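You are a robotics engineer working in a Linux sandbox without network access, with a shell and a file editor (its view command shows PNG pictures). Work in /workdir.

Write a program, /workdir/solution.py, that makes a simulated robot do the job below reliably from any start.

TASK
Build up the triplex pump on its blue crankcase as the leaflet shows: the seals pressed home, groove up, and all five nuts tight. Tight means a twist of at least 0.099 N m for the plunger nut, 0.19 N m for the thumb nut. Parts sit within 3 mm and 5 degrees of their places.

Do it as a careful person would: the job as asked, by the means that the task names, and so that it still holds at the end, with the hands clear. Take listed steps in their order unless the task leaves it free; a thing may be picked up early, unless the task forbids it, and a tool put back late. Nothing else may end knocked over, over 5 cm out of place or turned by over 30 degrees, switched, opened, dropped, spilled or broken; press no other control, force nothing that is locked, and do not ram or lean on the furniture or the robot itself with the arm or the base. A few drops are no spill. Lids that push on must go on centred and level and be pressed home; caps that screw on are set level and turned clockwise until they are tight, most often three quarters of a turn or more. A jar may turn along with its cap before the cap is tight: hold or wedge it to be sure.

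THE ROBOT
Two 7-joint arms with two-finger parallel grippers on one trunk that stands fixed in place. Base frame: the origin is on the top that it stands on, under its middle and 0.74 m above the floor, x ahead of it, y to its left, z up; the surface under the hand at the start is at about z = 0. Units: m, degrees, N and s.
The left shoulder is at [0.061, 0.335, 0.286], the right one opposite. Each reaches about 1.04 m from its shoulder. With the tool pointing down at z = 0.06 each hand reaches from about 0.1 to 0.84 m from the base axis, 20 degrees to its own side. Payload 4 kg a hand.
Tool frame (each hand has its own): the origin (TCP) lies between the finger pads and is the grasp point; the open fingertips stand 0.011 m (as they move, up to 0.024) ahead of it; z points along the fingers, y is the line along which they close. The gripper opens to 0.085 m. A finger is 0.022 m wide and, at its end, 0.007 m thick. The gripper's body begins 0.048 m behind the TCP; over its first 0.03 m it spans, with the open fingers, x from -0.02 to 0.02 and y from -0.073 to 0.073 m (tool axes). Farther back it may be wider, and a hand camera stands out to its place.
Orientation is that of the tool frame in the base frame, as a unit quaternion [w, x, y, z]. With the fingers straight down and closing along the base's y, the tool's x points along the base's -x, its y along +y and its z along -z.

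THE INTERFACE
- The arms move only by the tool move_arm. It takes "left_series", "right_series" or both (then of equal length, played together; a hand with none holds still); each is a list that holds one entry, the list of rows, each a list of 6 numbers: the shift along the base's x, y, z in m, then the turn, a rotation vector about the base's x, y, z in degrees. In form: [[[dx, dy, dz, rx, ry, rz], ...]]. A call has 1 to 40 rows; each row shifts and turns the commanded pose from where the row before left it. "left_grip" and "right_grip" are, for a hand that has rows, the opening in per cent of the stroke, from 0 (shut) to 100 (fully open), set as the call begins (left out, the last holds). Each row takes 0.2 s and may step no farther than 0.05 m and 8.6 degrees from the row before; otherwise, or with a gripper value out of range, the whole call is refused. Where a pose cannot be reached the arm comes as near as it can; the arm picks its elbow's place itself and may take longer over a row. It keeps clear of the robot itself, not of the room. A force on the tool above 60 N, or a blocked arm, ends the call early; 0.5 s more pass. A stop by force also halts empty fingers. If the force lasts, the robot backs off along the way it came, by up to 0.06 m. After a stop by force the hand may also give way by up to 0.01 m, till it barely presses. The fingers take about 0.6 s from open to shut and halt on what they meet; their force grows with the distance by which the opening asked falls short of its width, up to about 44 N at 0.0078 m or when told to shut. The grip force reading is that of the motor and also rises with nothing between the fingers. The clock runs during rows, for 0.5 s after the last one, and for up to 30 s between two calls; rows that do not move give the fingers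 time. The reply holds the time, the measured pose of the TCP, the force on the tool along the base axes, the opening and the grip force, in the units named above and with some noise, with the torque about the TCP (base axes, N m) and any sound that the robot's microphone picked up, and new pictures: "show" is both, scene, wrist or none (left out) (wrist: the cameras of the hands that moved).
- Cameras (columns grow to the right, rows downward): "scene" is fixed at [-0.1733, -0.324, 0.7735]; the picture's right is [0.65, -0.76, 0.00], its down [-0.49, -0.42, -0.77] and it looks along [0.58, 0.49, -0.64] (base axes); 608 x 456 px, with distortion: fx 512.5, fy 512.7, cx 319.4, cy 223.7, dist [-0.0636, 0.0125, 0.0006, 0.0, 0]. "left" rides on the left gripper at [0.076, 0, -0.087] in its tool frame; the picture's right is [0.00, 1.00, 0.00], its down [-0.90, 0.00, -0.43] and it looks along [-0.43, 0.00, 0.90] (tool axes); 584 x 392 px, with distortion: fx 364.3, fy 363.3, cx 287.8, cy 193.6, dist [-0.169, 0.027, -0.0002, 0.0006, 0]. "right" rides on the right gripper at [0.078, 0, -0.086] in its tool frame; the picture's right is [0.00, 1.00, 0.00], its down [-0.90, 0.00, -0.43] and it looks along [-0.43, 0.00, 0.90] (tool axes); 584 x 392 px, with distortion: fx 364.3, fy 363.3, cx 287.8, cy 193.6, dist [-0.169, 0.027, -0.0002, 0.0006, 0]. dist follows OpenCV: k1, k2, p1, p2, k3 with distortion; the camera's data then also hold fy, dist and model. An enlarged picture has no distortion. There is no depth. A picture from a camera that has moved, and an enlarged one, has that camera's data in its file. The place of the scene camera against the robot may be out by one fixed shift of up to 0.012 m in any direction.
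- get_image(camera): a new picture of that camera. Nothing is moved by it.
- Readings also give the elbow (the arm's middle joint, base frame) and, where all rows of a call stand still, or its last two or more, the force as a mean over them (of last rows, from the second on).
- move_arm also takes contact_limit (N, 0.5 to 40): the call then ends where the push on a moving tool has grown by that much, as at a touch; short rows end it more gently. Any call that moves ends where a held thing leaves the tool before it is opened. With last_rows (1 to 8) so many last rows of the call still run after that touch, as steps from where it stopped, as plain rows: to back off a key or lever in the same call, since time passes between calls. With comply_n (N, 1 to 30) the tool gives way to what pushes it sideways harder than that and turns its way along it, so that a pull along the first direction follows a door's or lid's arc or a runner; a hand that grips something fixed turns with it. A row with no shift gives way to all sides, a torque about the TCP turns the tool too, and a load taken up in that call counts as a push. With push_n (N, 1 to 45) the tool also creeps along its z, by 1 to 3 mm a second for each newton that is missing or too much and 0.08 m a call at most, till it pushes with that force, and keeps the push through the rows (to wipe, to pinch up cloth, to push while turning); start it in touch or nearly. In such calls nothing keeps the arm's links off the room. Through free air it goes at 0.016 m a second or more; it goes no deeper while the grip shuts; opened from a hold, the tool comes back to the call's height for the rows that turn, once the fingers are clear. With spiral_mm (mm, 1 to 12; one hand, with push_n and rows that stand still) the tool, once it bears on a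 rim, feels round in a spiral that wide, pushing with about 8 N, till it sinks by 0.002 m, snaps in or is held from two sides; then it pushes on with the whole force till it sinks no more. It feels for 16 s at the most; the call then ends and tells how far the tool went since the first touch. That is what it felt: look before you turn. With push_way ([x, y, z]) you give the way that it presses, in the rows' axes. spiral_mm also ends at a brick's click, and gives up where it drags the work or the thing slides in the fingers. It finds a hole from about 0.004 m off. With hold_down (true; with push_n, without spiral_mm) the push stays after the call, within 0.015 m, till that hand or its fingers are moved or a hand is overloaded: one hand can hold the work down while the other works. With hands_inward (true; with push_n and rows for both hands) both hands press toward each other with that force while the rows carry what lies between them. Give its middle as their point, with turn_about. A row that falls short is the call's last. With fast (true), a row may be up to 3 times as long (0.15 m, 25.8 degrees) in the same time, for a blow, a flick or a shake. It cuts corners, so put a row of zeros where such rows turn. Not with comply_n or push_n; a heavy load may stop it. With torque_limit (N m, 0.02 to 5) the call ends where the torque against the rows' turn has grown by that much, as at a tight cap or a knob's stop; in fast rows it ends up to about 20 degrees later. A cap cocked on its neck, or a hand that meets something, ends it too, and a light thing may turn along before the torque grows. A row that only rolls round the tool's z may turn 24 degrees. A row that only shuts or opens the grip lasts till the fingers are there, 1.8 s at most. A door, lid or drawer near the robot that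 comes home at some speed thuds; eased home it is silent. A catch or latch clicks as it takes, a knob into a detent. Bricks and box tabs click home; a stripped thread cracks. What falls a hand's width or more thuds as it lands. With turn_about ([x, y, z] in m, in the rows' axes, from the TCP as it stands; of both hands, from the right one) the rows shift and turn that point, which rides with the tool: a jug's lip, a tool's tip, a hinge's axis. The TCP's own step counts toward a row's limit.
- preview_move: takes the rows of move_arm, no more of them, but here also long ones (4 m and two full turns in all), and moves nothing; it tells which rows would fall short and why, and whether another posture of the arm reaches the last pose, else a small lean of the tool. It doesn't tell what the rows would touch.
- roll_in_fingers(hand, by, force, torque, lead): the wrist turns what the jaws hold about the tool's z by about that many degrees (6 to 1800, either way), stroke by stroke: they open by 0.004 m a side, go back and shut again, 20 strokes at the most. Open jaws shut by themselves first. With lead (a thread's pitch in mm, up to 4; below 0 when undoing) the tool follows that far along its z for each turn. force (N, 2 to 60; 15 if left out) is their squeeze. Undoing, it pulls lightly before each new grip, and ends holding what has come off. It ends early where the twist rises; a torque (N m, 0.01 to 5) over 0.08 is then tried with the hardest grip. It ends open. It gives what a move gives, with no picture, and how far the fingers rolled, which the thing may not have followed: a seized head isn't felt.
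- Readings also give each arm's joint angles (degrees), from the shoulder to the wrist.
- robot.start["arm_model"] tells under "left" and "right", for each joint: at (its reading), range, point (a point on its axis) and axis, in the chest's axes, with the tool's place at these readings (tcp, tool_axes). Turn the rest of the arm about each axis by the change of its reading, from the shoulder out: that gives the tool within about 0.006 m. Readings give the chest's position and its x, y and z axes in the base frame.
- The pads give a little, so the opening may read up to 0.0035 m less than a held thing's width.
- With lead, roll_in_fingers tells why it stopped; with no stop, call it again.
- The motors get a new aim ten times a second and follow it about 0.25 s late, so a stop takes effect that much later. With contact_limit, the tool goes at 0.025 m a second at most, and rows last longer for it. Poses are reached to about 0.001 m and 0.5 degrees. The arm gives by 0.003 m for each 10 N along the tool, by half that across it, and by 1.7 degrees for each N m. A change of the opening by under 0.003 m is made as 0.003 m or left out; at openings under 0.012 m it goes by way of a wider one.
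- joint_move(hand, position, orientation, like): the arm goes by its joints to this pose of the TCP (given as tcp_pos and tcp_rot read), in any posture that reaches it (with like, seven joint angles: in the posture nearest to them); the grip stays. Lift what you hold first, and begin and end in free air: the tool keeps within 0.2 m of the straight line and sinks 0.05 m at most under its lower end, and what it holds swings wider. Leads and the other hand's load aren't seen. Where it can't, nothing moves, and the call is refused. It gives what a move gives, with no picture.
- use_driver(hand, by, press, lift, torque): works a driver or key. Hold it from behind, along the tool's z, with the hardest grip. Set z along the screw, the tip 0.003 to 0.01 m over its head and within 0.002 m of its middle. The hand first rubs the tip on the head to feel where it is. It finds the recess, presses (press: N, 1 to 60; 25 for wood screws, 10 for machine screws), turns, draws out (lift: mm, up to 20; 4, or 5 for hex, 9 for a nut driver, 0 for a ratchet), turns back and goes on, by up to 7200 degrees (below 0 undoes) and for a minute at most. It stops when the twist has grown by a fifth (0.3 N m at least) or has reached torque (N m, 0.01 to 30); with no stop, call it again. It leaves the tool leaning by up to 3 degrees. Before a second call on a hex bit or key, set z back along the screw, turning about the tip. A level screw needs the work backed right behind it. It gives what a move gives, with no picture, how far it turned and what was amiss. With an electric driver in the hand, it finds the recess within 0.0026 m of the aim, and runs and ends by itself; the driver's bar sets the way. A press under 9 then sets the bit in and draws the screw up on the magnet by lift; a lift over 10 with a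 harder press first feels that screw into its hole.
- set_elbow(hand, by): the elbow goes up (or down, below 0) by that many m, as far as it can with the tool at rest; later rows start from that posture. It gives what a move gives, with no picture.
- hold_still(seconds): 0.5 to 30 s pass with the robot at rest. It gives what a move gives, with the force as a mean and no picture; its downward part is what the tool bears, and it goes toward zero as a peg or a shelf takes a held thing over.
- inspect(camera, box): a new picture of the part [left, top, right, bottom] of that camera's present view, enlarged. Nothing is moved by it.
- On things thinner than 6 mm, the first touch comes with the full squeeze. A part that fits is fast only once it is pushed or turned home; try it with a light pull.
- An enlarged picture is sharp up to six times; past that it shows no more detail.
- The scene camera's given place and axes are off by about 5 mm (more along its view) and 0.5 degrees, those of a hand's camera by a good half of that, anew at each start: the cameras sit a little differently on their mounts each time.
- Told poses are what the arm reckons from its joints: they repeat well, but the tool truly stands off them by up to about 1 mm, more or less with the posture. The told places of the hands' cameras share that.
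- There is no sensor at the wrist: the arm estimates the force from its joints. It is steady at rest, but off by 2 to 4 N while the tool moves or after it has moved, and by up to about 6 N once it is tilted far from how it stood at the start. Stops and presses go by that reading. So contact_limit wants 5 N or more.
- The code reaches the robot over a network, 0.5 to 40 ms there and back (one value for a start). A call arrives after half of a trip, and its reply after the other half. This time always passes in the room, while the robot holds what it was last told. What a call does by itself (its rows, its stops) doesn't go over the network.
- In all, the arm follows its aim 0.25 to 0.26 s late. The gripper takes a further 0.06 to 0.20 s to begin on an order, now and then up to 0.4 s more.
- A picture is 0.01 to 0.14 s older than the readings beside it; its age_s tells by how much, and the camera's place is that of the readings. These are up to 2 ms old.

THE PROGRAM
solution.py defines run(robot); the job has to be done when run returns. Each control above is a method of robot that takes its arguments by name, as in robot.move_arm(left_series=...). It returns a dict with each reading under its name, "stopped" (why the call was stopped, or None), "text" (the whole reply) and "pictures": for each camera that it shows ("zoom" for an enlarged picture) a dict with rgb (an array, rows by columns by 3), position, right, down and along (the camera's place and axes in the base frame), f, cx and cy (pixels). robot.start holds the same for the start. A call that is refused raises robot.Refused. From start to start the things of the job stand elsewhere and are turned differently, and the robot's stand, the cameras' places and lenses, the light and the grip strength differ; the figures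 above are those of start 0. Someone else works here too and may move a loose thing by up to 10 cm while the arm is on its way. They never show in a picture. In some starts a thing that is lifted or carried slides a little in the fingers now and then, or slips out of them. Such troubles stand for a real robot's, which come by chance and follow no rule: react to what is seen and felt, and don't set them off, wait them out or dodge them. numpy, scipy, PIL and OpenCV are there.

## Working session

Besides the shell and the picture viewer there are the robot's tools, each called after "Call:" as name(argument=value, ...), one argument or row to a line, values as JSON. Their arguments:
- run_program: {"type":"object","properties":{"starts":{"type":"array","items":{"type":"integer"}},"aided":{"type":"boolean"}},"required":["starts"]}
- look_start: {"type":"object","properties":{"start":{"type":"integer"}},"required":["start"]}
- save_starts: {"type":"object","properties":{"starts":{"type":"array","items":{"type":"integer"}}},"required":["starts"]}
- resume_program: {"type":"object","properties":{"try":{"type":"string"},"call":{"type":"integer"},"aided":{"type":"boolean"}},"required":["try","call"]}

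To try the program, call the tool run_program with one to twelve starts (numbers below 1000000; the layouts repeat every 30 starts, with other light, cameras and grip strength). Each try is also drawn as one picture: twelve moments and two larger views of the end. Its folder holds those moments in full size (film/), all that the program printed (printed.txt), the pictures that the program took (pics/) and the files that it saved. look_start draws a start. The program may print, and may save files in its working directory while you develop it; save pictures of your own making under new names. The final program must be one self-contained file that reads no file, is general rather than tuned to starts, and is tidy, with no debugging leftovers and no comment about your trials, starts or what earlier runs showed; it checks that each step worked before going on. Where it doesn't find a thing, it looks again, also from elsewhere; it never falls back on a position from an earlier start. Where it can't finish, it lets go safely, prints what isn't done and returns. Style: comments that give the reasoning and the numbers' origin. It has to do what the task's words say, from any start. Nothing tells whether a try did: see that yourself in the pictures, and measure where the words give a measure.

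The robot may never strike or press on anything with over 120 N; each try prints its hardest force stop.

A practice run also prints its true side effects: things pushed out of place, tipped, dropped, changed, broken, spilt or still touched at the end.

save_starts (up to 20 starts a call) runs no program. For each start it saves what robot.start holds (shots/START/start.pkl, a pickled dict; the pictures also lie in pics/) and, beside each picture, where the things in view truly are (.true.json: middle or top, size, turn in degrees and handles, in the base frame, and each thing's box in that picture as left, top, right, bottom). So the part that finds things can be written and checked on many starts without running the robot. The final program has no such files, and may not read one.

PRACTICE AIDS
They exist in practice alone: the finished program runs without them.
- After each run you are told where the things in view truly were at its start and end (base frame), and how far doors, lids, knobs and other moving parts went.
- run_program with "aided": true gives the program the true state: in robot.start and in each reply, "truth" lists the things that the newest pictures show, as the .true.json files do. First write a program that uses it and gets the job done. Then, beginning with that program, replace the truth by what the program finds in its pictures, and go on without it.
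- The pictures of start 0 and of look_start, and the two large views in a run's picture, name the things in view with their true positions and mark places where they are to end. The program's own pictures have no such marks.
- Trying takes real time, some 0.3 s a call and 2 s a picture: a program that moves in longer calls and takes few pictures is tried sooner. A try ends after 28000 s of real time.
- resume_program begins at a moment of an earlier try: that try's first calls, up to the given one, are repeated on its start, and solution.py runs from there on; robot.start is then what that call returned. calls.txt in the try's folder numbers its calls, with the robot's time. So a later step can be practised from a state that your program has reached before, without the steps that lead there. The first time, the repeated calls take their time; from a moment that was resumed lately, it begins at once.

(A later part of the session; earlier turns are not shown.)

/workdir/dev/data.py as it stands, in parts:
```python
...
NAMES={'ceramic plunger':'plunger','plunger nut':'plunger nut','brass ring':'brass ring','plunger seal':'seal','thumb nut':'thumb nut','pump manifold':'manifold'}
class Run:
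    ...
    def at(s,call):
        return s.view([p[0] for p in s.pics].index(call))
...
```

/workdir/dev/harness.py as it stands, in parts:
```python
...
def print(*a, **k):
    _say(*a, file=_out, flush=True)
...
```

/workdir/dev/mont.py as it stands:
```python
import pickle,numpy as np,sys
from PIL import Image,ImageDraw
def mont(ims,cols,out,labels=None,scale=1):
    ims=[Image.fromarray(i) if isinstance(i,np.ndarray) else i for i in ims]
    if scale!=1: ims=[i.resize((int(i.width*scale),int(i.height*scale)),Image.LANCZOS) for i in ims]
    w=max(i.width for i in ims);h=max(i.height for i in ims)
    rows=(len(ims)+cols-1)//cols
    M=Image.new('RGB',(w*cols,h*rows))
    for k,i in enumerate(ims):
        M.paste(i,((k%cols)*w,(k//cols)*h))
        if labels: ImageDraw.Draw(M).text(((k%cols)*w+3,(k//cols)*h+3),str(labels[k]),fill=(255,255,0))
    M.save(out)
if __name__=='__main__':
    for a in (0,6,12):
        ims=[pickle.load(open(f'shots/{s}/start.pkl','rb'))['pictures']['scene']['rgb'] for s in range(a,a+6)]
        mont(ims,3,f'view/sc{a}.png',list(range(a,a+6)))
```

```bash
cd /workdir; for s in 0 1; do echo == $s; grep -v '^   #' runs/012_start$s/debug.txt | cut -c1-190; done
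```

```text
== 0
case 0.7507786154747009 [0.3615 0.17   0.    ] 90.10845514404787 [-3.0232  1.2732  5.5195  0.0878  1.1759  2.0638] 0.7941463414634147
refit [ 0.3614  0.1702 -0.    ] 90.13369180106075 90.10845514404787
locate plunger [0.3866 0.4096 0.    ] 5.094366579166334e-14 moved [-0.7784  0.5443  0.0083] score 0.9705378413200378 share 0.5825242718446602 230.0 0.0
hold plunger [ 0.4944  0.     41.692 ] -0.05 -> [-1.3401 -0.4132 43.568 ] 1.84 share 0.5825242718446602
lowered plunger -0.04 high 0.1
locate plunger [0.2791 0.3637 0.    ] 0.0 moved [ 0.468  -0.4808  0.0035] score 0.9675815105438232 share 0.46601941747572817 190.0 8.0
hold plunger [ 5.7454  0.     41.6017] 7.83 -> [ 3.972   0.4356 42.8873] 9.53 share 0.6893203883495146
set down [0.9001 0.9841 0.0519]
locate plunger [ 0.3616  0.4709 -0.    ] -5.727895082429487e-12 moved [-0.3014 -0.5485 -0.016 ] score 1.0 share 0.5145631067961165 200.0 0.0
hold plunger [ 0.5156 -0.     42.3182] -0.04 -> [-1.616  -0.1898 44.3348] 2.03 share 0.6116504854368932
lowered plunger 0.0 high -0.0
locate plunger [ 0.2336  0.3073 -0.    ] -2.9161588494212536e-12 moved [-0.5643  0.1865 -0.0033] score 0.9778742790222168 share 0.5339805825242718 180.0 16.0
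hold plunger [ 8.5456 -0.     41.5565] 15.98 -> [ 8.8561 -0.0575 42.34  ] 17.08 share 0.8252427184466019
set down [ 0.6441 -0.1157  0.2454]
locate plunger [ 0.363   0.4697 -0.    ] 1.2225301327112427e-11 moved [-0.3338 -0.7076 -0.012 ] score 1.0 share 0.5242718446601942 200.0 0.0
hold plunger [-0.1124 -0.     41.7124] -0.02 -> [-2.4981 -0.4474 43.7884] 1.83 share 0.5533980582524272
lowered plunger 0.04 high -0.2
locate plunger nut [0.3001 0.431  0.    ] 1.4996368595551052e-13 moved [0.836  0.0641 0.0106] score 0.9793300628662109 share 0.4827586206896552 200.0 0.0
hold plunger nut [-0.6541 -0.     27.6879] -0.09 -> [-0.9865 -0.7142 25.0939] -1.63 share 0.5402298850574713
lowered plunger nut -0.04 high 0.6
screwed 5.972222222222222
locate plunger nut [0.3689 0.3673 0.    ] 3.8229593497296623e-14 moved [ 0.9325 -0.106   0.0056] score 0.9830557703971863 share 0.5402298850574713 220.0 0.0
hold plunger nut [-0.3121  0.     27.6933] -0.15 -> [-0.3424 -0.7322 24.7828] -1.94 share 0.5632183908045977
lowered plunger nut 0.0 high 0.5
screwed 6.033333333333333
locate plunger nut [0.4807 0.3115 0.    ] -5.864601382657621e-12 moved [-0.2464  0.8685  0.0015] score 0.9900616407394409 share 0.5632183908045977 130.0 0.0
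hold plunger nut [ 0.3248  0.     27.4981] 0.1 -> [ 0.393  -0.4405 24.3879] -1.49 share 0.5632183908045977
lowered plunger nut 0.04 high 0.0
screwed 6.030555555555556
locate brass ring [ 0.4806  0.1144 -0.    ] -3.321440601217767e-12 moved [-0.1026  0.0425 -0.0354] score 0.9528843760490417 share 0.6666666666666666 140.0 0.0
hold brass ring [ 0.0966  0.     25.4355] -0.11 -> [-0.9661 -0.5579 25.4768] 3.09 share 0.5656565656565656
lowered brass ring -0.04 high -0.2
locate brass ring [ 0.2515 -0.0748 -0.    ] 3.711906834384604e-12 moved [-0.9164  0.5188 -0.0317] score 0.9496752619743347 share 0.5858585858585859 170.0 0.0
hold brass ring [-0.0679  0.     24.6251] 0.14 -> [-0.7257 -0.6839 24.525 ] 2.83 share 0.5757575757575758
lowered brass ring 0.0 high -0.0
locate brass ring [ 0.232  0.149 -0.   ] 7.431426886537311e-13 moved [-0.8482  0.3646 -0.0326] score 0.9588761329650879 share 0.6666666666666666 140.0 8.0
hold brass ring [ 4.0775  0.     26.0162] 7.92 -> [ 2.1082 -0.4754 27.3743] 7.1 share 0.6161616161616161
set down [ 0.4706  1.1507 -0.2811]
locate brass ring [ 0.2125  0.0717 -0.    ] 2.919980333373799e-13 moved [-1.3935  0.2969 -0.0233] score 1.0 share 0.6666666666666666 120.0 0.0
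hold brass ring [-0.1178  0.     25.324 ] 0.04 -> [-0.9575 -0.7809 25.4749] 3.07 share 0.5151515151515151
lowered brass ring 0.04 high 0.1
locate seal [ 0.3057 -0.0527 -0.    ] -1.0658251410344876e-12 moved [-0.7039  1.4816 -0.0022] score 0.8465887308120728 share 0.38095238095238093 120.0 0.0
hold seal [-0.5825  0.     25.401 ] -0.21 -> [-3.3862 -0.5249 26.7199] -1.37 share 0.49206349206349204
lowered seal -0.04 high 1.1
pressed 18 1.1
pressed 26 -0.5
locate seal [ 0.494   0.1996 -0.    ] -2.6704759125650934e-12 moved [ 1.246   0.3594 -0.003 ] score 0.8995396494865417 share 0.47619047619047616 30.0 0.0
hold seal [ 1.2758  0.     25.3107] -0.16 -> [ 3.7651 -0.5563 25.5363] 4.47 share 0.5238095238095238
lowered seal 0.0 high 40.0
.0]
the left tool went since the first touch: [-0.0009, 0.0014, -0.0285]
chest position: [0.0001, -0.0, 0.2858]
chest axes: [[1.0, 0.0, 0.0], [0.0, 1.0, 0.0], [0.0, 0.0, 1.0]]
stopped in row 2 (left hand): it sank and bears again, or is held from two sides; the commanded pose is now the measured one
spiral seal 0.0 high 1.0
pressed 18 1.0
pressed 26 -0.2
locate seal [ 0.3455 -0.1848 -0.    ] -1.76005538046895e-12 moved [ 1.3129  0.676  -0.0098] score 0.863063633441925 share 0.4126984126984127 80.0 0.0
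hold seal [-2.9873  0.     25.3897] -0.29 -> [-3.7621 -0.2486 25.8776] 3.45 share 0.42857142857142855
lowered seal 0.04 high 28.4
20.0]
the left tool went since the first touch: [-0.001, 0.001, -0.0276]
chest position: [0.0001, -0.0, 0.2858]
chest axes: [[1.0, 0.0, 0.0], [0.0, 1.0, 0.0], [0.0, 0.0, 1.0]]
stopped in row 2 (left hand): it sank and bears again, or is held from two sides; the commanded pose is now the measured one
spiral seal 0.04 high 0.9
pressed 18 -0.5
locate manifold [ 0.4201 -0.0865  0.0001] 81.41219948677663 moved [0.0252 0.834  0.0603] score 0.9775924682617188 share 0.4126984126984127 82.0 0.0
hold manifold [-0.0113  0.     47.3403] -0.09 -> [-0.4222 -0.6354 47.3558] -0.62 share 0.3253968253968254
lowered manifold 0.0 high 0.5
locate thumb nut [0.4728 0.4508 0.    ] 0.0 moved [0.4687 0.1589 0.0135] score 0.9650596976280212 share 0.47126436781609193 200.0 0.0
hold thumb nut [-0.4     0.     30.1883] 0.15 -> [-1.4606 -0.5152 28.8421] 0.77 share 0.5632183908045977
lowered thumb nut -0.078 high -0.1
screwed 6.0055555555555555
locate thumb nut [0.1684 0.5311 0.    ] -1.4673839245521762e-12 moved [-0.1776  0.0067  0.0174] score 0.948158860206604 share 0.5632183908045977 240.0 8.0
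TROUBLE the thumb nut slipped from the fingers
locate thumb nut [0.1317 0.5392 0.    ] -1.1484664571643444e-12 moved [-0.3842 -0.8972  0.0058] score 0.9116744995117188 share 0.5862068965517241 250.0 8.0
hold thumb nut [ 4.4061  0.     30.1743] 8.18 -> [ 3.1586  0.5048 32.5394] 8.34 share 0.5287356321839081
set down [0.2369 0.8854 0.2543]
locate thumb nut [0.3116 0.5214 0.    ] 1.371718144579325e-12 moved [-0.7859 -0.1249  0.0005] score 1.0 share 0.6206896551724138 220.0 0.0
hold thumb nut [ 0.6456 -0.     30.4989] 0.07 -> [ 0.5023 -0.3167 32.9141] 1.1 share 0.40229885057471265
lowered thumb nut 0.078 high -7.6
screwed 12.0
real 2103 from 07:49:16
== 1
case 0.623358964920044 [0.3595 0.2699 0.    ] 90.15990451268225 [1.5158 0.4339 4.3882 0.2874 5.2389 2.5454] 0.848780487804878
refit [ 0.3598  0.2704 -0.0001] 90.20393460218163 90.15990451268225
locate plunger [0.4332 0.3808 0.    ] -1.6713836368678185e-12 moved [-1.1225 -0.001   0.0005] score 0.5341370701789856 share 0.4174757281553398 190.0 0.0
hold plunger [ 0.0902  0.     41.2994] 0.11 -> [-1.1424  0.1384 43.5195] 1.91 share 0.6019417475728155
lowered plunger -0.04 high 0.0
locate plunger [ 0.2822  0.3364 -0.    ] 0.0 moved [-0.2536  2.0019 -0.019 ] score 0.8582901954650879 share 0.49514563106796117 150.0 8.0
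hold plunger [ 6.3586 -0.     41.7388] 8.21 -> [ 5.2026 -0.1986 42.6475] 9.82 share 0.7184466019417476
set down [ 0.0646 -0.2783  0.1431]
locate plunger [ 0.3341  0.4692 -0.    ] -1.0776021572318981e-12 moved [-0.8596  0.6527 -0.01  ] score 1.0 share 0.5631067961165048 210.0 0.0
hold plunger [ 0.8542  0.     41.708 ] 0.11 -> [-0.4517  0.0371 43.1426] 1.76 share 0.6601941747572816
lowered plunger 0.0 high -0.3
locate plunger [0.193  0.2397 0.    ] 8.353205340271604e-13 moved [ 0.4442 -0.7942  0.014 ] score 0.9794192314147949 share 0.4174757281553398 200.0 24.0
hold plunger [11.9602  0.     40.33  ] 24.23 -> [11.1182 -0.2772 40.3656] 25.11 share 0.7766990291262136
set down [0.0557 0.6979 0.3712]
locate plunger [0.2613 0.0957 0.    ] -3.366470874375456e-12 moved [-0.1936 -0.0353  0.0101] score 1.0 share 0.6116504854368932 130.0 0.0
hold plunger [-0.2504  0.     41.9894] -0.15 -> [-1.6431  0.2517 43.9454] 1.46 share 0.6019417475728155
lowered plunger 0.04 high -0.1
locate plunger nut [0.3881 0.6357 0.    ] -1.6131682427119559e-12 moved [1.0704 0.2029 0.008 ] score 0.9705742597579956 share 0.5632183908045977 220.0 0.0
hold plunger nut [ 0.7072 -0.     27.7879] 0.29 -> [ 1.0871  0.0199 25.1614] -1.17 share 0.5057471264367817
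lowered plunger nut -0.04 high 0.8
screwed 6.033333333333333
locate plunger nut [0.2789 0.5563 0.    ] 0.0 moved [ 0.9627 -0.1595  0.0058] score 0.972507894039154 share 0.6091954022988506 230.0 0.0
hold plunger nut [ 0.0952 -0.     28.2942] 0.0 -> [ 0.7293  0.1517 25.4019] -1.68 share 0.6091954022988506
lowered plunger nut 0.0 high 0.7
screwed 6.075
locate plunger nut [0.4792 0.4287 0.    ] 9.751774151081782e-13 moved [-0.4333 -0.1255  0.0162] score 0.9911172986030579 share 0.6781609195402298 330.0 0.0
hold plunger nut [ 0.1517 -0.     28.0838] 0.0 -> [ 0.7399  0.2078 24.8163] -1.5 share 0.5747126436781609
lowered plunger nut 0.04 high 0.4
screwed 6.0055555555555555
locate brass ring [ 0.2267 -0.101   0.    ] 1.2451706451533214e-12 moved [3.0322 2.1477 0.0012] score 0.9413353800773621 share 0.32323232323232326 110.0 0.0
hold brass ring [-0.1325 -0.     25.5994] 0.16 -> [-5.5516  0.3234 26.2472] -0.17 share 0.6868686868686869
lowered brass ring -0.04 high -1.2
locate brass ring [ 0.2535  0.2315 -0.    ] 2.0469043482392235e-13 moved [ 0.4079  0.2295 -0.0356] score 0.9375194311141968 share 0.6767676767676768 140.0 8.0
hold brass ring [ 5.6872  0.     25.2866] 8.23 -> [ 4.0893  0.0673 26.517 ] 7.19 share 0.5858585858585859
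set down [0.0042 2.031  0.0268]
locate brass ring [ 0.2608  0.0973 -0.0001] 140.00000000000696 moved [ 0.3856  2.2546 -0.024 ] score 1.0 share 0.7575757575757576 130.0 0.0
hold brass ring [-0.3895  0.     24.888 ] 0.15 -> [-0.7699 -0.0506 24.9827] 2.57 share 0.5858585858585859
lowered brass ring 0.0 high -0.1
locate brass ring [ 0.1808  0.3968 -0.    ] -1.33903038007512e-12 moved [-0.1566  0.3734 -0.0413] score 0.9331463575363159 share 0.7474747474747475 210.0 24.0
hold brass ring [ 6.6292  0.     27.6661] 24.32 -> [ 4.5024 -0.5201 28.5785] 23.37 share 0.6767676767676768
set down [-0.2754 -0.6242 -0.0733]
locate brass ring [ 0.3334  0.4692 -0.    ] -1.0672532172290269e-12 moved [ 0.6693 -0.1704 -0.0289] score 1.0 share 0.7070707070707071 240.0 0.0
hold brass ring [-0.8722 -0.     25.1306] 0.1 -> [-0.8327 -0.0244 25.1035] 2.51 share 0.5454545454545454
lowered brass ring 0.04 high -0.3
locate seal [ 0.476  -0.0359 -0.    ] 1.275099621841722e-13 moved [ 0.687   0.0501 -0.0233] score 0.8399410843849182 share 0.3492063492063492 160.0 0.0
hold seal [-0.3458 -0.     24.6232] -0.21 -> [-1.0268 -0.0455 24.7162] 3.9 share 0.49206349206349204
lowered seal -0.04 high 1.0
pressed 18 0.9
pressed 26 -1.5
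locate seal [ 0.4802  0.1474 -0.    ] -2.229341045528277e-12 moved [ 0.5907  2.1503 -0.006 ] score 0.8835197687149048 share 0.5079365079365079 30.0 0.0
hold seal [ 0.2933 -0.     25.4058] -0.27 -> [ 1.0164  0.0606 25.5243] 3.74 share 0.49206349206349204
lowered seal 0.0 high 0.9
pressed 18 0.9
pressed 26 -2.5
locate seal [ 0.1333  0.0714 -0.    ] 1.1318416037346648e-12 moved [-0.2884  1.5157 -0.0214] score 0.7853236794471741 share 0.3968253968253968 180.0 0.0
hold seal [-0.2199 -0.     24.919 ] -0.12 -> [-1.3925 -0.1395 25.177 ] 3.67 share 0.5238095238095238
lowered seal 0.04 high 0.8
pressed 18 0.8
pressed 26 -1.9
locate manifold [0.4127 0.0387 0.0001] 93.00086978922761 moved [ 0.4677 -0.0612  0.0626] score 0.7529999613761902 share 0.376984126984127 92.0 0.0
hold manifold [-0.5641 -0.     47.3393] 0.16 -> [-0.5304 -0.1003 47.839 ] 0.13 share 0.3055555555555556
lowered manifold 0.0 high -0.2
locate thumb nut [0.3512 0.5827 0.    ] -1.3971977604241994e-12 moved [ 0.1071 -0.3382  0.0136] score 0.9574001431465149 share 0.5632183908045977 220.0 0.0
hold thumb nut [ 0.5821  0.     30.4866] 0.04 -> [-0.2366  0.5045 30.2415] -0.11 share 0.4827586206896552
lowered thumb nut -0.078 high 0.0
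screwed 6.030555555555556
locate thumb nut [0.4613 0.2571 0.    ] -2.129269612507268e-13 moved [0.2716 0.3509 0.0151] score 0.954486608505249 share 0.5287356321839081 180.0 0.0
hold thumb nut [ 0.4694 -0.     30.3849] 0.0 -> [-0.9639  0.3631 31.2433] -1.57 share 0.5632183908045977
lowered thumb nut 0.078 high 0.1
screwed 6.0055555555555555
real 1886 from 07:49:19
```

```bash
cd /workdir && for s in 4 13; do echo == $s; grep -v '^   #' runs/012_start$s/debug.txt | grep -v '^hold\|^locate\|^lowered\|^set down' | cut -c1-190; done; grep -B8 -A3 'SHORT' runs/012_start13/debug.txt | cut -c1-220
```

```text
== 4
case 0.7019704580307007 [ 0.4184 -0.2616 -0.    ] 135.21806845018168 [-3.3679  3.1693 -1.9138 -0.2906  5.0213  3.3564] 0.7941463414634147
refit [ 0.4185 -0.2612 -0.0001] 135.26144505573194 135.21806845018168

the right tool went since the first touch: [-0.0017, -0.0028, -0.0489]
chest position: [-0.0, 0.0001, 0.2857]
chest axes: [[1.0, 0.0, 0.0], [0.0, 1.0, 0.0], [0.0, 0.0, 1.0]]
stopped in row 2 (right hand): it sank and bears again, or is held from two sides; the commanded pose is now the measured one
spiral plunger 0.0 high 0.3
screwed 6.030555555555556
screwed 6.0055555555555555
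screwed 6.0055555555555555
TROUBLE the brass ring slipped from the fingers
SHORT [ 0.1814 -0.0112 -0.0007]
TROUBLE the hand did not get where it should: stopped in row 4 (right hand): the held thing left the tool; the commanded pose is now the measured one
SHORT [-0.0708 -0.1761 -0.0879]
TROUBLE the hand did not get where it should: stopped in row 1 (right hand): the held thing left the tool; the commanded pose is now the measured one
TROUBLE no brass ring is found where it can be gripped
TROUBLE no brass ring is found where it can be gripped
TROUBLE no brass ring is found where it can be gripped
TROUBLE no brass ring is found where it can be gripped
TROUBLE no brass ring is found where it can be gripped
Traceback (most recent call last):
  File "solution.py", line 1242, in run
    try: _run(spy)
         ~~~~^^^^^
  File "solution.py", line 1208, in run
    job.fit(seat)
    ~~~~~~~^^^^^^
  File "solution.py", line 1199, in fit
    raise Trouble(f"the {seat.kind.name} is not fitted")
<run_path>.Trouble: the brass ring is not fitted

real 1306 from 07:49:19
== 13
case 0.5956850647926331 [0.36   0.2196 0.    ] 90.05605337781502 [-1.2479 -1.4709  1.6562  0.4354 -1.2933 -0.0607] 0.8370731707317073
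refit [ 0.36    0.2198 -0.0001] 90.08434993576209 90.05605337781502
screwed 5.972222222222222
screwed 7.613888888888889
screwed 5.972222222222222
pressed 18 -1.2
pressed 18 0.7
pressed 26 -3.6
TROUBLE no seal is found where it can be gripped
TROUBLE no seal is found where it can be gripped
SHORT [0.1767 0.0123 0.0005]
Traceback (most recent call last):
  File "solution.py", line 1175, in fit
    self.pick(seat.kind)
    ~~~~~~~~~^^^^^^^^^^^
  File "solution.py", line 1060, in pick
    raise Trouble(f"no {kind.name} is found where it can be gripped")
<run_path>.Trouble: no seal is found where it can be gripped

During handling of the above exception, another exception occurred:

Traceback (most recent call last):
  File "solution.py", line 1242, in run
    try: _run(spy)
         ~~~~^^^^^
  File "solution.py", line 1208, in run
    job.fit(seat)
    ~~~~~~~^^^^^^
  File "solution.py", line 1198, in fit
    self.survey()
    ~~~~~~~~~~~^^
  File "solution.py", line 1044, in survey
    view = self.view_of(self.case.to_base([x, y, 0]), OVER_ALL)
  File "solution.py", line 1009, in view_of
    if clearance(pose, hand_boxes(STROKE), self.bench.fixed) > 0.03 and self.go(pose, STROKE, self.bench.fixed):
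                                                                        ~~~~~~~^^^^^^^^^^^^^^^^^^^^^^^^^^^^^^^^
  File "solution.py", line 994, in go
    raise Trouble(f"the hand did not get where it should: {stop or 'it fell short'}")
<run_path>.Trouble: the hand did not get where it should: it fell short

real 1178 from 07:49:18
   #246 move_ l13 t1059.8 p[0.4322 0.5676 0.3096] F[-1.5 -0.4 -0.6] Tz0.05 w0.0853 q[ 89 -37 114  84   4  79  89] 
   #248 set_e l t1061.8 p[0.432  0.5681 0.3099] F[-1.5 -1.2 -1. ] Tz0.04 w0.0853 q[102 -28 142  83 -12  81 106] 
   #249 move_ l12 t1064.8 p[0.474  0.2738 0.3096] F[-1.5  1.   0. ] Tz0.12 w0.0853 q[134 -29 130  86  -7  82 104] 
TROUBLE no seal is found where it can be gripped
   #251 move_ l1 t1066.4 p[0.474  0.2739 0.3096] F[-1.5  1.   0. ] Tz0.12 w0.0444 q[134 -29 130  86  -7  82 104] 
   #253 move_ l13 t1070.1 p[ 0.4887 -0.0315  0.3106] F[-0.3  1.8  0. ] Tz-0.03 w0.0847 q[175 -46 118  65  11  80  75] 
   #255 set_e l t1071.2 p[ 0.4885 -0.0316  0.3104] F[-0.4  1.  -0.9] Tz-0.12 w0.0847 q[175 -46 118  65  11  80  74] 
   #256 move_ l12 t1072.8 p[ 0.4206 -0.0539  0.3105] F[-1.1  1.2 -0.4] Tz-0.08 w0.0853 q[175 -58  90  70  33  87  62] 
SHORT [0.1767 0.0123 0.0005]
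Traceback (most recent call last):
  File "solution.py", line 1175, in fit
    self.pick(seat.kind)
```

```bash
cd /workdir && grep -A70 'locate thumb nut \[0.1684' runs/012_start0/debug.txt | cut -c1-230 | grep -v '^hold\|^locate'
```

```text
   #309 move_ l16 t1244.4 p[0.1683 0.5303 0.0313] F[-1.8  2.5  1.1] Tz0.25 w0.042 q[-39  33  30 140 -39  24  44] 
   #310 move_ l1 t1246.0 p[0.1684 0.5303 0.0314] F[-2.3  2.   0.4] Tz0.3 w0.0252 q[-39  33  30 140 -39  24  44] 
   #311 move_ l3 t1247.1 p[0.1678 0.5305 0.072 ] F[-1.9  1.7 -1. ] Tz0.21 w0.0 q[-32  26  40 138 -29  33  35] stopped in row 3 (left hand): the held thing left the tool; the commanded pose is now the measured one
TROUBLE the thumb nut slipped from the fingers
   #312 move_ l5 t1248.6 p[0.1674 0.5307 0.1604] F[-2.9  2.5 -1.5] Tz-0.06 w0.0428 q[-18  10  51 131  -9  50  15] 
   #314 move_ l33 t1255.8 p[ 0.4478 -0.0763  0.3099] F[-2.9  1.4 -0.7] Tz0.39 w0.0848 q[ 35  19  -1  91 -24  49  51] 
   #316 move_ l11 t1258.7 p[ 0.2195 -0.0824  0.3097] F[-3.2  1.6 -0.6] Tz0.28 w0.0848 q[ 35  11 -18 102 -29  59  82] 
   #318 move_ l11 t1261.7 p[0.1627 0.1701 0.3104] F[-0.6  0.2 -0.3] Tz-0.03 w0.0848 q[ 19  -7 -12 116 -16  86 138] 
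   #320 move_ l19 t1266.2 p[0.1903 0.471  0.3099] F[-2.1  2.2  0.8] Tz0.11 w0.0848 q[-22 -11  41 117  -9  82 124] 
   #322 move_ l11 t1269.1 p[0.4221 0.5099 0.3096] F[-4.6  1.4 -0.8] Tz0.28 w0.0848 q[-18  14  39 100 -39  79 114] 
   #324 move_ l12 t1272.1 p[0.4614 0.2261 0.3098] F[-1.5  1.3  0.4] Tz0.4 w0.0848 q[  8  16  20  96 -36  78 112] 
   #326 move_ l30 t1279.3 p[0.1379 0.552  0.0989] F[-1.8  1.8 -0.2] Tz0.31 w0.042 q[-36  22  44 135 -22  39  28] 
   #329 move_ l16 t1283.6 p[0.1316 0.5391 0.0302] F[-1.3  1.4 -0.2] Tz0.34 w0.042 q[-50  33  28 141 -39  23  43] 
   #330 move_ l1 t1284.7 p[0.1317 0.5391 0.0305] F[-0.9  1.3  0.8] Tz0.34 w0.0252 q[-50  33  28 141 -39  23  43] 
   #331 move_ l3 t1285.8 p[0.1315 0.5384 0.0699] F[-3.1  1.6 -0.8] Tz0.13 w0.0252 q[-42  26  38 140 -29  31  34] 
   #332 move_ l10 t1288.3 p[0.3105 0.52   0.0795] F[-1.5  0.3 -0.7] Tz0.17 w0.0252 q[-14  31  37 124 -32  43   4] 
   #335 move_ l4 t1289.7 p[0.31   0.5207 0.0444] F[-1.4  1.1 -1. ] Tz0.21 w0.0252 q[-18  36  33 125 -37  38   9] 
   #336 move_ l21 t1293.2 p[0.3108 0.5209 0.0307] F[-1.2  0.4  0.5] Tz0.13 w0.0252 q[-19  38  31 125 -39  36  10] stopped in row 15 (left hand): the force on the tool changed by as much as was asked; the commanded pose now l
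set down [0.2369 0.8854 0.2543]
   #337 move_ l1 t1294.5 p[0.3107 0.5209 0.0306] F[-1.1  0.4  0.1] Tz0.13 w0.042 q[-19  38  31 125 -39  36  10] 
   #338 move_ l3 t1295.6 p[0.3102 0.5202 0.0803] F[-1.5  1.3 -0.8] Tz0.2 w0.0424 q[-14  31  37 124 -31  43   4] 
   #339 move_ l9 t1297.9 p[0.3219 0.5292 0.1008] F[-3.1  1.3  1. ] Tz0.11 w0.042 q[-13  24  32 126 -22  35  20] 
   #342 move_ l16 t1302.2 p[0.3112 0.521  0.0306] F[-1.3  0.7  0.9] Tz0.08 w0.042 q[-23  33  20 131 -32  20  30] 
   #343 move_ l1 t1303.1 p[0.3112 0.5209 0.0305] F[-1.2  0.7  1. ] Tz0.07 w0.0252 q[-23  33  20 131 -32  20  30] 
   #344 move_ l3 t1304.2 p[0.3111 0.5209 0.0703] F[-0.7 -0.1  0.6] Tz0.18 w0.0252 q[-17  27  27 130 -26  28  25] 
   #345 move_ l24 t1309.5 p[0.3607 0.2489 0.1643] F[-1.2  1.7  0.4] Tz0.05 w0.0252 q[ 14  12  -1 123   0  45  74] 
   #348 move_ l15 t1313.5 p[0.361  0.2486 0.1394] F[-2.7 -0.3 -0.4] Tz0.39 w0.0252 q[ 16  15   2 125   0  40  76] stopped in row 15 (left hand): the force on the tool changed by as much as was asked; the commanded pose now l
lowered thumb nut 0.078 high -7.6
   #349 roll_ l t1373.7 p[0.3601 0.2491 0.1399] F[-1.4  0.4 -0.1] Tz0.08 w0.038 q[-26  25 -54 123  29  46  43]  fingers rolled: 720.0 strokes: 6
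   #350 move_ l1 t1374.4 p[0.3612 0.2475 0.137 ] F[-1.3 -0.6 -0.8] Tz-0.05 w0.038 q[-26  25 -54 124  30  45  43] 
   #351 roll_ l t1433.6 p[0.3605 0.2485 0.1374] F[-1.4 -0.2  0.7] Tz0.16 w0.038 q[-27  26 -56 124  31  44  42]  fingers rolled: 720.0 strokes: 6
   #352 move_ l1 t1434.3 p[0.3609 0.2486 0.1349] F[-2.2  0.8 -0.3] Tz0.14 w0.038 q[-27  26 -55 124  31  44  42] 
   #353 roll_ l t1494.0 p[0.361  0.2482 0.1337] F[-2.   1.9 -0.2] Tz0.02 w0.038 q[-26  26 -55 124  32  44  42]  fingers rolled: 720.0 strokes: 6
   #354 move_ l1 t1494.8 p[0.3605 0.25   0.1322] F[-1.4  1.4  1.4] Tz0.07 w0.038 q[-27  26 -55 125  32  44  43] 
   #355 roll_ l t1553.6 p[0.3599 0.2484 0.1318] F[-2.1  0.8  0.5] Tz0.06 w0.038 q[-27  26 -55 125  31  44  43]  fingers rolled: 720.0 strokes: 6
   #356 move_ l1 t1554.3 p[0.3608 0.2492 0.1318] F[-2.6  0.3  0.3] Tz0.06 w0.038 q[-27  26 -55 124  31  44  43] 
   #357 roll_ l t1613.8 p[0.3606 0.2483 0.1319] F[-1.6  0.1 -0.2] Tz0.1 w0.0384 q[-26  26 -54 124  32  44  42]  fingers rolled: 720.0 strokes: 6
   #358 move_ l1 t1614.5 p[0.3606 0.2482 0.1319] F[-1.2  1.1 -0.5] Tz0.11 w0.0384 q[-26  27 -55 124  32  45  42] 
   #359 roll_ l t1673.9 p[0.3604 0.249  0.1321] F[-1.3  0.1  0.3] Tz0.04 w0.038 q[-26  26 -55 124  32  44  42]  fingers rolled: 720.0 strokes: 6
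   #360 move_ l1 t1674.6 p[0.3612 0.2482 0.1322] F[-1.5  1.6  0.3] Tz0.08 w0.038 q[-27  27 -56 124  32  45  42] 
screwed 12.0
   #361 move_ l3 t1675.7 p[0.361  0.2483 0.2501] F[-1.2  0.9 -0.6] Tz0.1 w0.038 q[-43  14 -69 112  15  64  60] 
   #362 joint l t1679.4 p[0.3607 0.2485 0.2499] F[-1.  -0.6 -0.5] Tz0.06 w0.038 q[ 11   5  -4 113   0  63  75] 
   #363 move_ l5 t1681.0 p[0.3617 0.2481 0.1645] F[-2.8  1.  -0.2] Tz0.07 w0.038 q[ 14  12  -1 123   0  45  74] 
   #366 move_ l4 t1682.5 p[0.3606 0.2484 0.3105] F[-2.5  1.1 -1.2] Tz0.09 w0.038 q[ 14   1  -1 105   0  74  75] 
real 2103 from 07:49:16
```

```bash
cd /workdir && grep -A22 'screwed 5.97' runs/012_start13/debug.txt | head -40 | cut -c1-250; grep -B3 -A12 'pressed 26 -3.6' runs/012_start13/debug.txt | cut -c1-220; grep -B4 -A12 'TROUBLE the brass ring slipped' runs/012_start4/debug.txt | cut -c1-250
```

```text
screwed 5.972222222222222
   #100 move_ l3 t362.2 p[0.359  0.1793 0.2508] F[ 1.2  0.  -0.9] Tz-0.1 w0.0249 q[ -9  10 -41 109   8  63  56] 
   #101 joint l t364.7 p[0.3598 0.1794 0.2498] F[ 0.7  1.1 -0.5] Tz-0.09 w0.0249 q[ 24   8  -3 109   0  63  63] 
   #102 move_ l5 t366.2 p[0.3603 0.1795 0.1651] F[-0.9 -0.4  2.2] Tz-0.03 w0.0249 q[ 26  15  -1 119   0  46  63] 
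   #105 move_ l21 t371.3 p[0.4249 0.5217 0.0975] F[-0.8 -0.6  0.3] Tz-0.18 w0.0319 q[ -7  32  30 111 -23  43  20] 
locate plunger nut [0.4116 0.5142 0.    ] -2.2051436635282204e-12 moved [ 1.0209 -0.1949  0.0074] score 0.9715061187744141 share 0.6091954022988506 210.0 0.0
   #108 move_ l16 t375.7 p[0.4115 0.5138 0.0279] F[-0.5  0.5  2.2] Tz-0.05 w0.0319 q[-12  39  23 116 -29  30  26] 
   #109 move_ l1 t376.7 p[0.4116 0.5139 0.0281] F[-0.1  0.8  1.1] Tz-0.07 w0.0159 q[-12  39  23 116 -29  30  26] 
   #110 move_ l3 t377.8 p[0.4113 0.5141 0.0681] F[ 1.1  1.  -1.4] Tz-0.31 w0.0159 q[ -9  34  27 115 -25  36  22] 
   #111 move_ l22 t382.8 p[0.3596 0.2199 0.1628] F[ 0.8  2.3 -0.2] Tz-0.28 w0.0159 q[ 18  14  -2 122   1  45  69] 
hold plunger nut [ 0.1746 -0.     28.0924] 0.11 -> [ 1.2182 -0.4142 25.3855] -1.6 share 0.5517241379310345
   #114 move_ l23 t387.6 p[0.36   0.22   0.1234] F[0.1 1.1 2.3] Tz-0.21 w0.0159 q[ 20  18   0 125   0  37  70] stopped in row 21 (left hand): the force on the tool changed by as much as was asked; the commanded pose now l
lowered plunger nut 0.0 high 0.3
   #115 roll_ l t445.4 p[0.3603 0.2201 0.1216] F[-0.8 -0.1 -1.3] Tz-0.09 w0.0252 q[-11  25 -41 124  25  41  43]  fingers rolled: 720.0 strokes: 6
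   #116 move_ l1 t446.1 p[0.3599 0.219  0.12  ] F[0.2 0.6 0. ] Tz-0.22 w0.0252 q[-12  24 -41 124  25  39  43] 
   #117 roll_ l t503.4 p[0.36   0.2204 0.1187] F[-1.1  0.6 -1.1] Tz-0.1 w0.0249 q[-12  25 -41 124  26  39  44]  fingers rolled: 720.0 strokes: 6
   #118 move_ l1 t504.2 p[0.3604 0.2197 0.1182] F[-0.3  1.1  0. ] Tz-0.21 w0.0249 q[-12  25 -41 124  26  39  44] 
   #119 roll_ l t561.6 p[0.3597 0.2194 0.1156] F[-1.2  1.1 -0.6] Tz-0.1 w0.0252 q[ -8  24 -36 125  24  37  46]  fingers rolled: 720.0 strokes: 6
   #120 move_ l1 t562.4 p[0.36   0.2199 0.1173] F[-0.6 -0.1 -0.1] Tz-0.14 w0.0252 q[ -8  24 -36 124  23  39  46] 
   #121 roll_ l t623.8 p[0.36   0.2199 0.1187] F[-0.2 -1.   0. ] Tz-0.22 w0.0249 q[-20  30 -55 124  37  44  91]  fingers rolled: 398.0 strokes: 8
   #122 move_ l1 t624.5 p[0.3599 0.2198 0.1164] F[ 0.5 -1.3  0.5] Tz-0.15 w0.0249 q[-20  30 -55 124  37  44  91] 
   #123 roll_ l t664.6 p[0.3604 0.2198 0.117 ] F[-0.6  1.4 -1. ] Tz-0.15 w0.0252 q[ 13  20  -9 125   5  36 -36] the twist at the wrist rose to the torque asked for fingers rolled: 183.0 strokes: 5
screwed 7.613888888888889
--
screwed 5.972222222222222
   #157 move_ l3 t894.8 p[0.36   0.2602 0.2503] F[-0.3  0.8 -1. ] Tz-0.19 w0.0249 q[-42  10 -62 112  10  63  66] 
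   #158 joint l t898.2 p[0.3597 0.2602 0.2498] F[ 0.4  2.6 -0.9] Tz-0.21 w0.0249 q[  9   4  -4 114   0  62  77] 
   #159 move_ l5 t899.8 p[0.3601 0.2596 0.1645] F[-0.8  0.8  0.8] Tz-0.06 w0.0249 q[ 13  12   0 123   0  45  77] 
   #162 move_ l14 t903.7 p[0.4749 0.0887 0.095 ] F[-1.   0.1  0.4] Tz-0.14 w0.0461 q[36 37  9 97 -7 46  6] 
locate brass ring [ 0.4624  0.0978 -0.    ] 1.6549330828305487e-12 moved [-0.2162 -0.6239 -0.0363] score 0.9446836113929749 share 0.7676767676767676 150.0 0.0
   #165 move_ l17 t908.4 p[0.462  0.0972 0.0244] F[ 0.3 -0.1  1.9] Tz-0.08 w0.0461 q[ 35  43   8 103  -9  35   8] 
   #166 move_ l1 t910.0 p[0.462  0.0972 0.0245] F[ 0.2 -0.1  1.9] Tz-0.1 w0.0296 q[ 35  43   8 103  -9  35   8] 
   #167 move_ l3 t911.1 p[0.4622 0.0973 0.0641] F[ 0.1  1.4 -0.4] Tz-0.2 w0.0296 q[ 36  39   9 102  -8  40   7] 
   #168 move_ l15 t914.7 p[0.3602 0.1801 0.158 ] F[ 0.3  1.6 -0.8] Tz-0.08 w0.0296 q[ 25  16  -2 119   1  45  63] 
hold brass ring [ 0.0773 -0.     24.5363] 0.0 -> [ 0.1386 -0.1392 24.6092] 2.79 share 0.5454545454545454
   #171 move_ l40 t923.2 p[0.3597 0.1805 0.0722] F[-0.1  0.8 -0.3] Tz0.0 w0.0296 q[ 25  27  -2 126   2  28  62] stopped in row 40 (left hand): the force on the tool changed by as much as was asked; the commanded pose now l
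lowered brass ring -0.04 high -0.3
   #172 move_ l1 t924.5 p[0.3602 0.1795 0.0723] F[-0.8  0.7 -0.5] Tz-0.09 w0.0455 q[ 25  27  -2 126   2  28  62] 
   #173 move_ l5 t926.0 p[0.3605 0.1795 0.1656] F[ 1.1  0.5 -1.1] Tz-0.27 w0.0455 q[ 24  15  -3 119   1  46  62] 
   #176 move_ l14 t929.5 p[ 0.1765 -0.0493  0.0954] F[0.5 1.3 0.8] Tz0.02 w0.0455 q[ 72  29  -2 113   1  38 -24] 
   #229 move_ l23 t1031.2 p[0.3601 0.2197 0.0851] F[-0.1  0.4  0.8] Tz-0.04 w0.0275 q[ 20  24   0 128   1  29  69] stopped in row 11 (left hand): the force on the tool changed by as much as was asked; the commanded pose 
pressed 18 0.7
   #230 move_ l23 t1035.3 p[0.3599 0.2199 0.0808] F[-2.2 -0.2  1. ] Tz0.13 w0.0275 q[ 20  24   0 128   1  27  69] stopped in row 18 (left hand): the force on the tool changed by as much as was asked; the commanded pose n
pressed 26 -3.6
   #231 move_ l1 t1036.6 p[0.3598 0.2201 0.0807] F[-1.3  1.4  0. ] Tz0.04 w0.0435 q[ 21  24   0 128   1  28  68] 
   #232 move_ l5 t1038.1 p[0.3597 0.2206 0.1647] F[ 0.8  0.1 -0.7] Tz-0.16 w0.0435 q[ 19  13  -1 121   1  46  69] 
TROUBLE no seal is found where it can be gripped
   #235 move_ l1 t1039.0 p[0.3596 0.2206 0.1644] F[ 0.8  0.1 -0.6] Tz-0.16 w0.0435 q[ 19  13  -1 121   1  46  69] 
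   #237 move_ l15 t1042.7 p[ 0.4878 -0.0313  0.3093] F[-1.4  3.   0.9] Tz0.14 w0.0853 q[ 19  36 -10  64 -24  83  96] 
   #239 move_ l12 t1045.8 p[ 0.2438 -0.0653  0.3101] F[0.9 3.9 0.4] Tz0.26 w0.0853 q[ 32  28 -23  79 -17  86 114] 
   #241 move_ l14 t1049.4 p[0.1307 0.1101 0.3103] F[ 0.   1.3 -0.9] Tz-0.18 w0.0853 q[ 36 -11 -29 114  -5  76  42] 
   #243 move_ l23 t1054.8 p[0.1412 0.5477 0.3097] F[ 1.5 -1.1 -1.1] Tz-0.26 w0.0853 q[  0 -20  82 114  -8  80 113] 
   #245 set_e l t1056.3 p[0.1415 0.5478 0.3098] F[-2.2 -1.5 -1.3] Tz-0.01 w0.0853 q[ -6  -9  88 114 -16  83 127] 
   #246 move_ l13 t1059.8 p[0.4322 0.5676 0.3096] F[-1.5 -0.4 -0.6] Tz0.05 w0.0853 q[ 89 -37 114  84   4  79  89] 
   #248 set_e l t1061.8 p[0.432  0.5681 0.3099] F[-1.5 -1.2 -1. ] Tz0.04 w0.0853 q[102 -28 142  83 -12  81 106] 
   #249 move_ l12 t1064.8 p[0.474  0.2738 0.3096] F[-1.5  1.   0. ] Tz0.12 w0.0853 q[134 -29 130  86  -7  82 104] 
locate brass ring [ 0.478 -0.516 -0.   ] 3.493166960921957e-13 moved [-0.4752  1.9083 -0.0263] score 0.9523794651031494 share 0.6868686868686869 160.0 0.0
   #157 move_ r17 t804.0 p[ 0.4776 -0.5158  0.0247] F[-0.1 -0.3  0.5] Tz-0.14 w0.0456 q[-24  42   1 104  -1  34   5] 
   #158 move_ r1 t805.2 p[ 0.4776 -0.5159  0.025 ] F[-0.2 -0.4  0.8] Tz-0.15 w0.0291 q[-24  42   1 104  -1  34   5] 
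   #159 move_ r3 t806.4 p[ 0.4779 -0.5154  0.0645] F[ 1.8 -1.  -0.4] Tz-0.15 w0.0 q[-24  38   1 103  -1  39   5] stopped in row 3 (right hand): the held thing left the tool; the commanded pose is now the measured one
TROUBLE the brass ring slipped from the fingers
   #160 move_ r5 t807.9 p[ 0.4776 -0.5155  0.1601] F[ 0.1 -0.7 -2.1] Tz-0.02 w0.0465 q[-24  29   1  97  -1  54   5] 
   #162 move_ r13 t811.1 p[ 0.6465 -0.4012  0.31  ] F[ 0.  -1.6  1. ] Tz0.08 w0.0853 q[-15  20  -7  90  -3  41  11] 
   #164 move_ r11 t814.2 p[ 0.4725 -0.554   0.3103] F[ 0.7 -0.3  0.3] Tz0.19 w0.0853 q[-10   5  12 109  17  40 -34] 
   #166 move_ r11 t817.4 p[ 0.2779 -0.4017  0.31  ] F[ 1.4 -1.4  0.7] Tz-0.02 w0.0853 q[   3  -11   -5  119   20   75 -103] 
   #168 move_ r19 t822.0 p[ 0.1955 -0.1416  0.3104] F[ 2.3 -1.3  0.3] Tz-0.32 w0.0853 q[ 34 -10 -16 114  -3  75 -34] 
   #170 move_ r9 t824.7 p[0.2224 0.0069 0.3101] F[ 2.1 -1.2  0.7] Tz0.08 w0.0853 q[ 45   3 -44 112  36  62 -90] 
   #172 move_ r12 t828.0 p[ 0.4411 -0.1627  0.3103] F[-0.9  1.3  1.9] Tz-0.05 w0.0853 q[ 25   9 -23 104  36  64 -92] 
   #174 move_ r18 t833.0 p[ 0.4947 -0.5217  0.0958] F[ 0.7 -1.3  2. ] Tz-0.21 w0.0465 q[-30  37  -9  98   7  46  -2] 
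locate brass ring [ 0.4794 -0.5152 -0.    ] 1.0462856715584293e-11 moved [-0.6727  2.0528 -0.02  ] score 0.9276472926139832 share 0.6666666666666666 160.0 0.0
   #177 move_ r17 t837.7 p[ 0.4789 -0.5149  0.0252] F[ 2.2 -1.3 -0.2] Tz-0.11 w0.0465 q[-29  43  -7 104   8  34  -4] 
   #178 move_ r1 t839.1 p[ 0.4789 -0.515   0.0253] F[ 2.2 -1.6  0. ] Tz-0.13 w0.0291 q[-29  43  -7 104   8  34  -3] 
   #179 move_ r3 t840.2 p[ 0.4791 -0.5151  0.0655] F[ 0.8 -1.4 -0.5] Tz-0.03 w0.0291 q[-29  38  -8 102   7  40  -3] 
```

```bash
cd /workdir && cat > dev/show.py <<'E'
from data import *
r=Run(sys.argv[1]);calls=[int(a) for a in sys.argv[2:]];ims=[]
for c in calls:
    v=r.at(c);ims.append(v.rgb)
    T=[(t['name'][-9:],t['centre'],t['tilt'],t['yaw']) for t in r.log[c][2].get('truth',[]) if np.hypot(*(np.array(t['centre'][:2])-v.tcp[:2]))<.03 and t['name'] in NAMES]
    print(c,v.tcp,T)
mont(ims,min(3,len(ims)),'view/a.png',calls,.85 if len(ims)>2 else 1)
E
python3 dev/show.py 012_start0 334 341 347 365 291 297 2>&1 | tail -8; grep -n 'thumb' runs/012_start0/debug.txt | head -3;  grep -B1 -A6 'lowered thumb nut -0.078' runs/012_start0/debug.txt | cut -c1-200
```

```text
291 [0.3619 0.0922 0.1642] [('thumb nut', [0.361, 0.093, 0.141], 0, 142.0)]
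Traceback (most recent call last):
  File "/workdir/dev/show.py", line 4, in <module>
    v=r.at(c);ims.append(v.rgb)
  File "/workdir/dev/data.py", line 27, in at
    return s.view([p[0] for p in s.pics].index(call))
                  ~~~~~~~~~~~~~~~~~~~~~~~~~~~~^^^^^^
ValueError: 297 is not in list
253:locate thumb nut [0.4728 0.4508 0.    ] 0.0 moved [0.4687 0.1589 0.0135] score 0.9650596976280212 share 0.47126436781609193 200.0 0.0
258:hold thumb nut [-0.4     0.     30.1883] 0.15 -> [-1.4606 -0.5152 28.8421] 0.77 share 0.5632183908045977
260:lowered thumb nut -0.078 high -0.1
   #293 move_ l15 t1040.3 p[0.3609 0.0911 0.1466] F[-4.5 -1.9  2.4] Tz0.1 w0.0256 q[ 25  24 -18 111  10  47  42] stopped in row 12 (left hand): the force on the tool changed by as much as was asked; t
lowered thumb nut -0.078 high -0.1
   #294 roll_ l t1098.6 p[0.3604 0.0922 0.1443] F[-1.8 -0.1 -0.1] Tz0.23 w0.0384 q[ 19  25 -27 111  16  47  36]  fingers rolled: 720.0 strokes: 6
   #295 move_ l1 t1099.3 p[0.3618 0.0916 0.1444] F[-2.1  0.9  0.4] Tz0.2 w0.0384 q[ 18  25 -27 112  15  47  37] 
   #296 roll_ l t1158.2 p[0.3605 0.0919 0.1419] F[-2.8  1.3  0. ] Tz0.12 w0.038 q[ 18  25 -28 112  17  46  35]  fingers rolled: 720.0 strokes: 6
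   #297 move_ l1 t1158.9 p[0.3606 0.0909 0.1419] F[-1.8  1.7  0.8] Tz0.16 w0.038 q[ 18  26 -28 112  16  46  35] 
   #298 roll_ l t1217.2 p[0.3608 0.0922 0.1398] F[-1.6  0.5 -0.8] Tz0.04 w0.038 q[ 17  26 -29 112  16  46  36]  fingers rolled: 720.0 strokes: 6
   #299 move_ l1 t1217.9 p[0.3604 0.0907 0.1387] F[-2.1  0.7 -0.5] Tz0.1 w0.038 q[ 17  26 -29 112  17  46  36] 
```

```bash
cd /workdir && python3 dev/show.py 012_start0 334 341 347 365 292 305 2>&1 | tail -8
```

```text
334 [0.3105 0.52   0.0795] [('thumb nut', [0.311, 0.52, 0.056], 179, 23.0)]
341 [0.3219 0.5292 0.1008] [('thumb nut', [0.311, 0.521, 0.007], 180, 24.0)]
347 [0.3607 0.2489 0.1643] [('thumb nut', [0.36, 0.248, 0.141], 180, -106.0)]
365 [0.3617 0.2481 0.1645] [('thumb nut', [0.36, 0.248, 0.116], 180, -106.0)]
292 [0.3619 0.0922 0.1642] [('thumb nut', [0.361, 0.093, 0.141], 0, 142.0)]
305 [0.3612 0.0921 0.1647] [('thumb nut', [0.36, 0.092, 0.116], 0, 123.0)]
```

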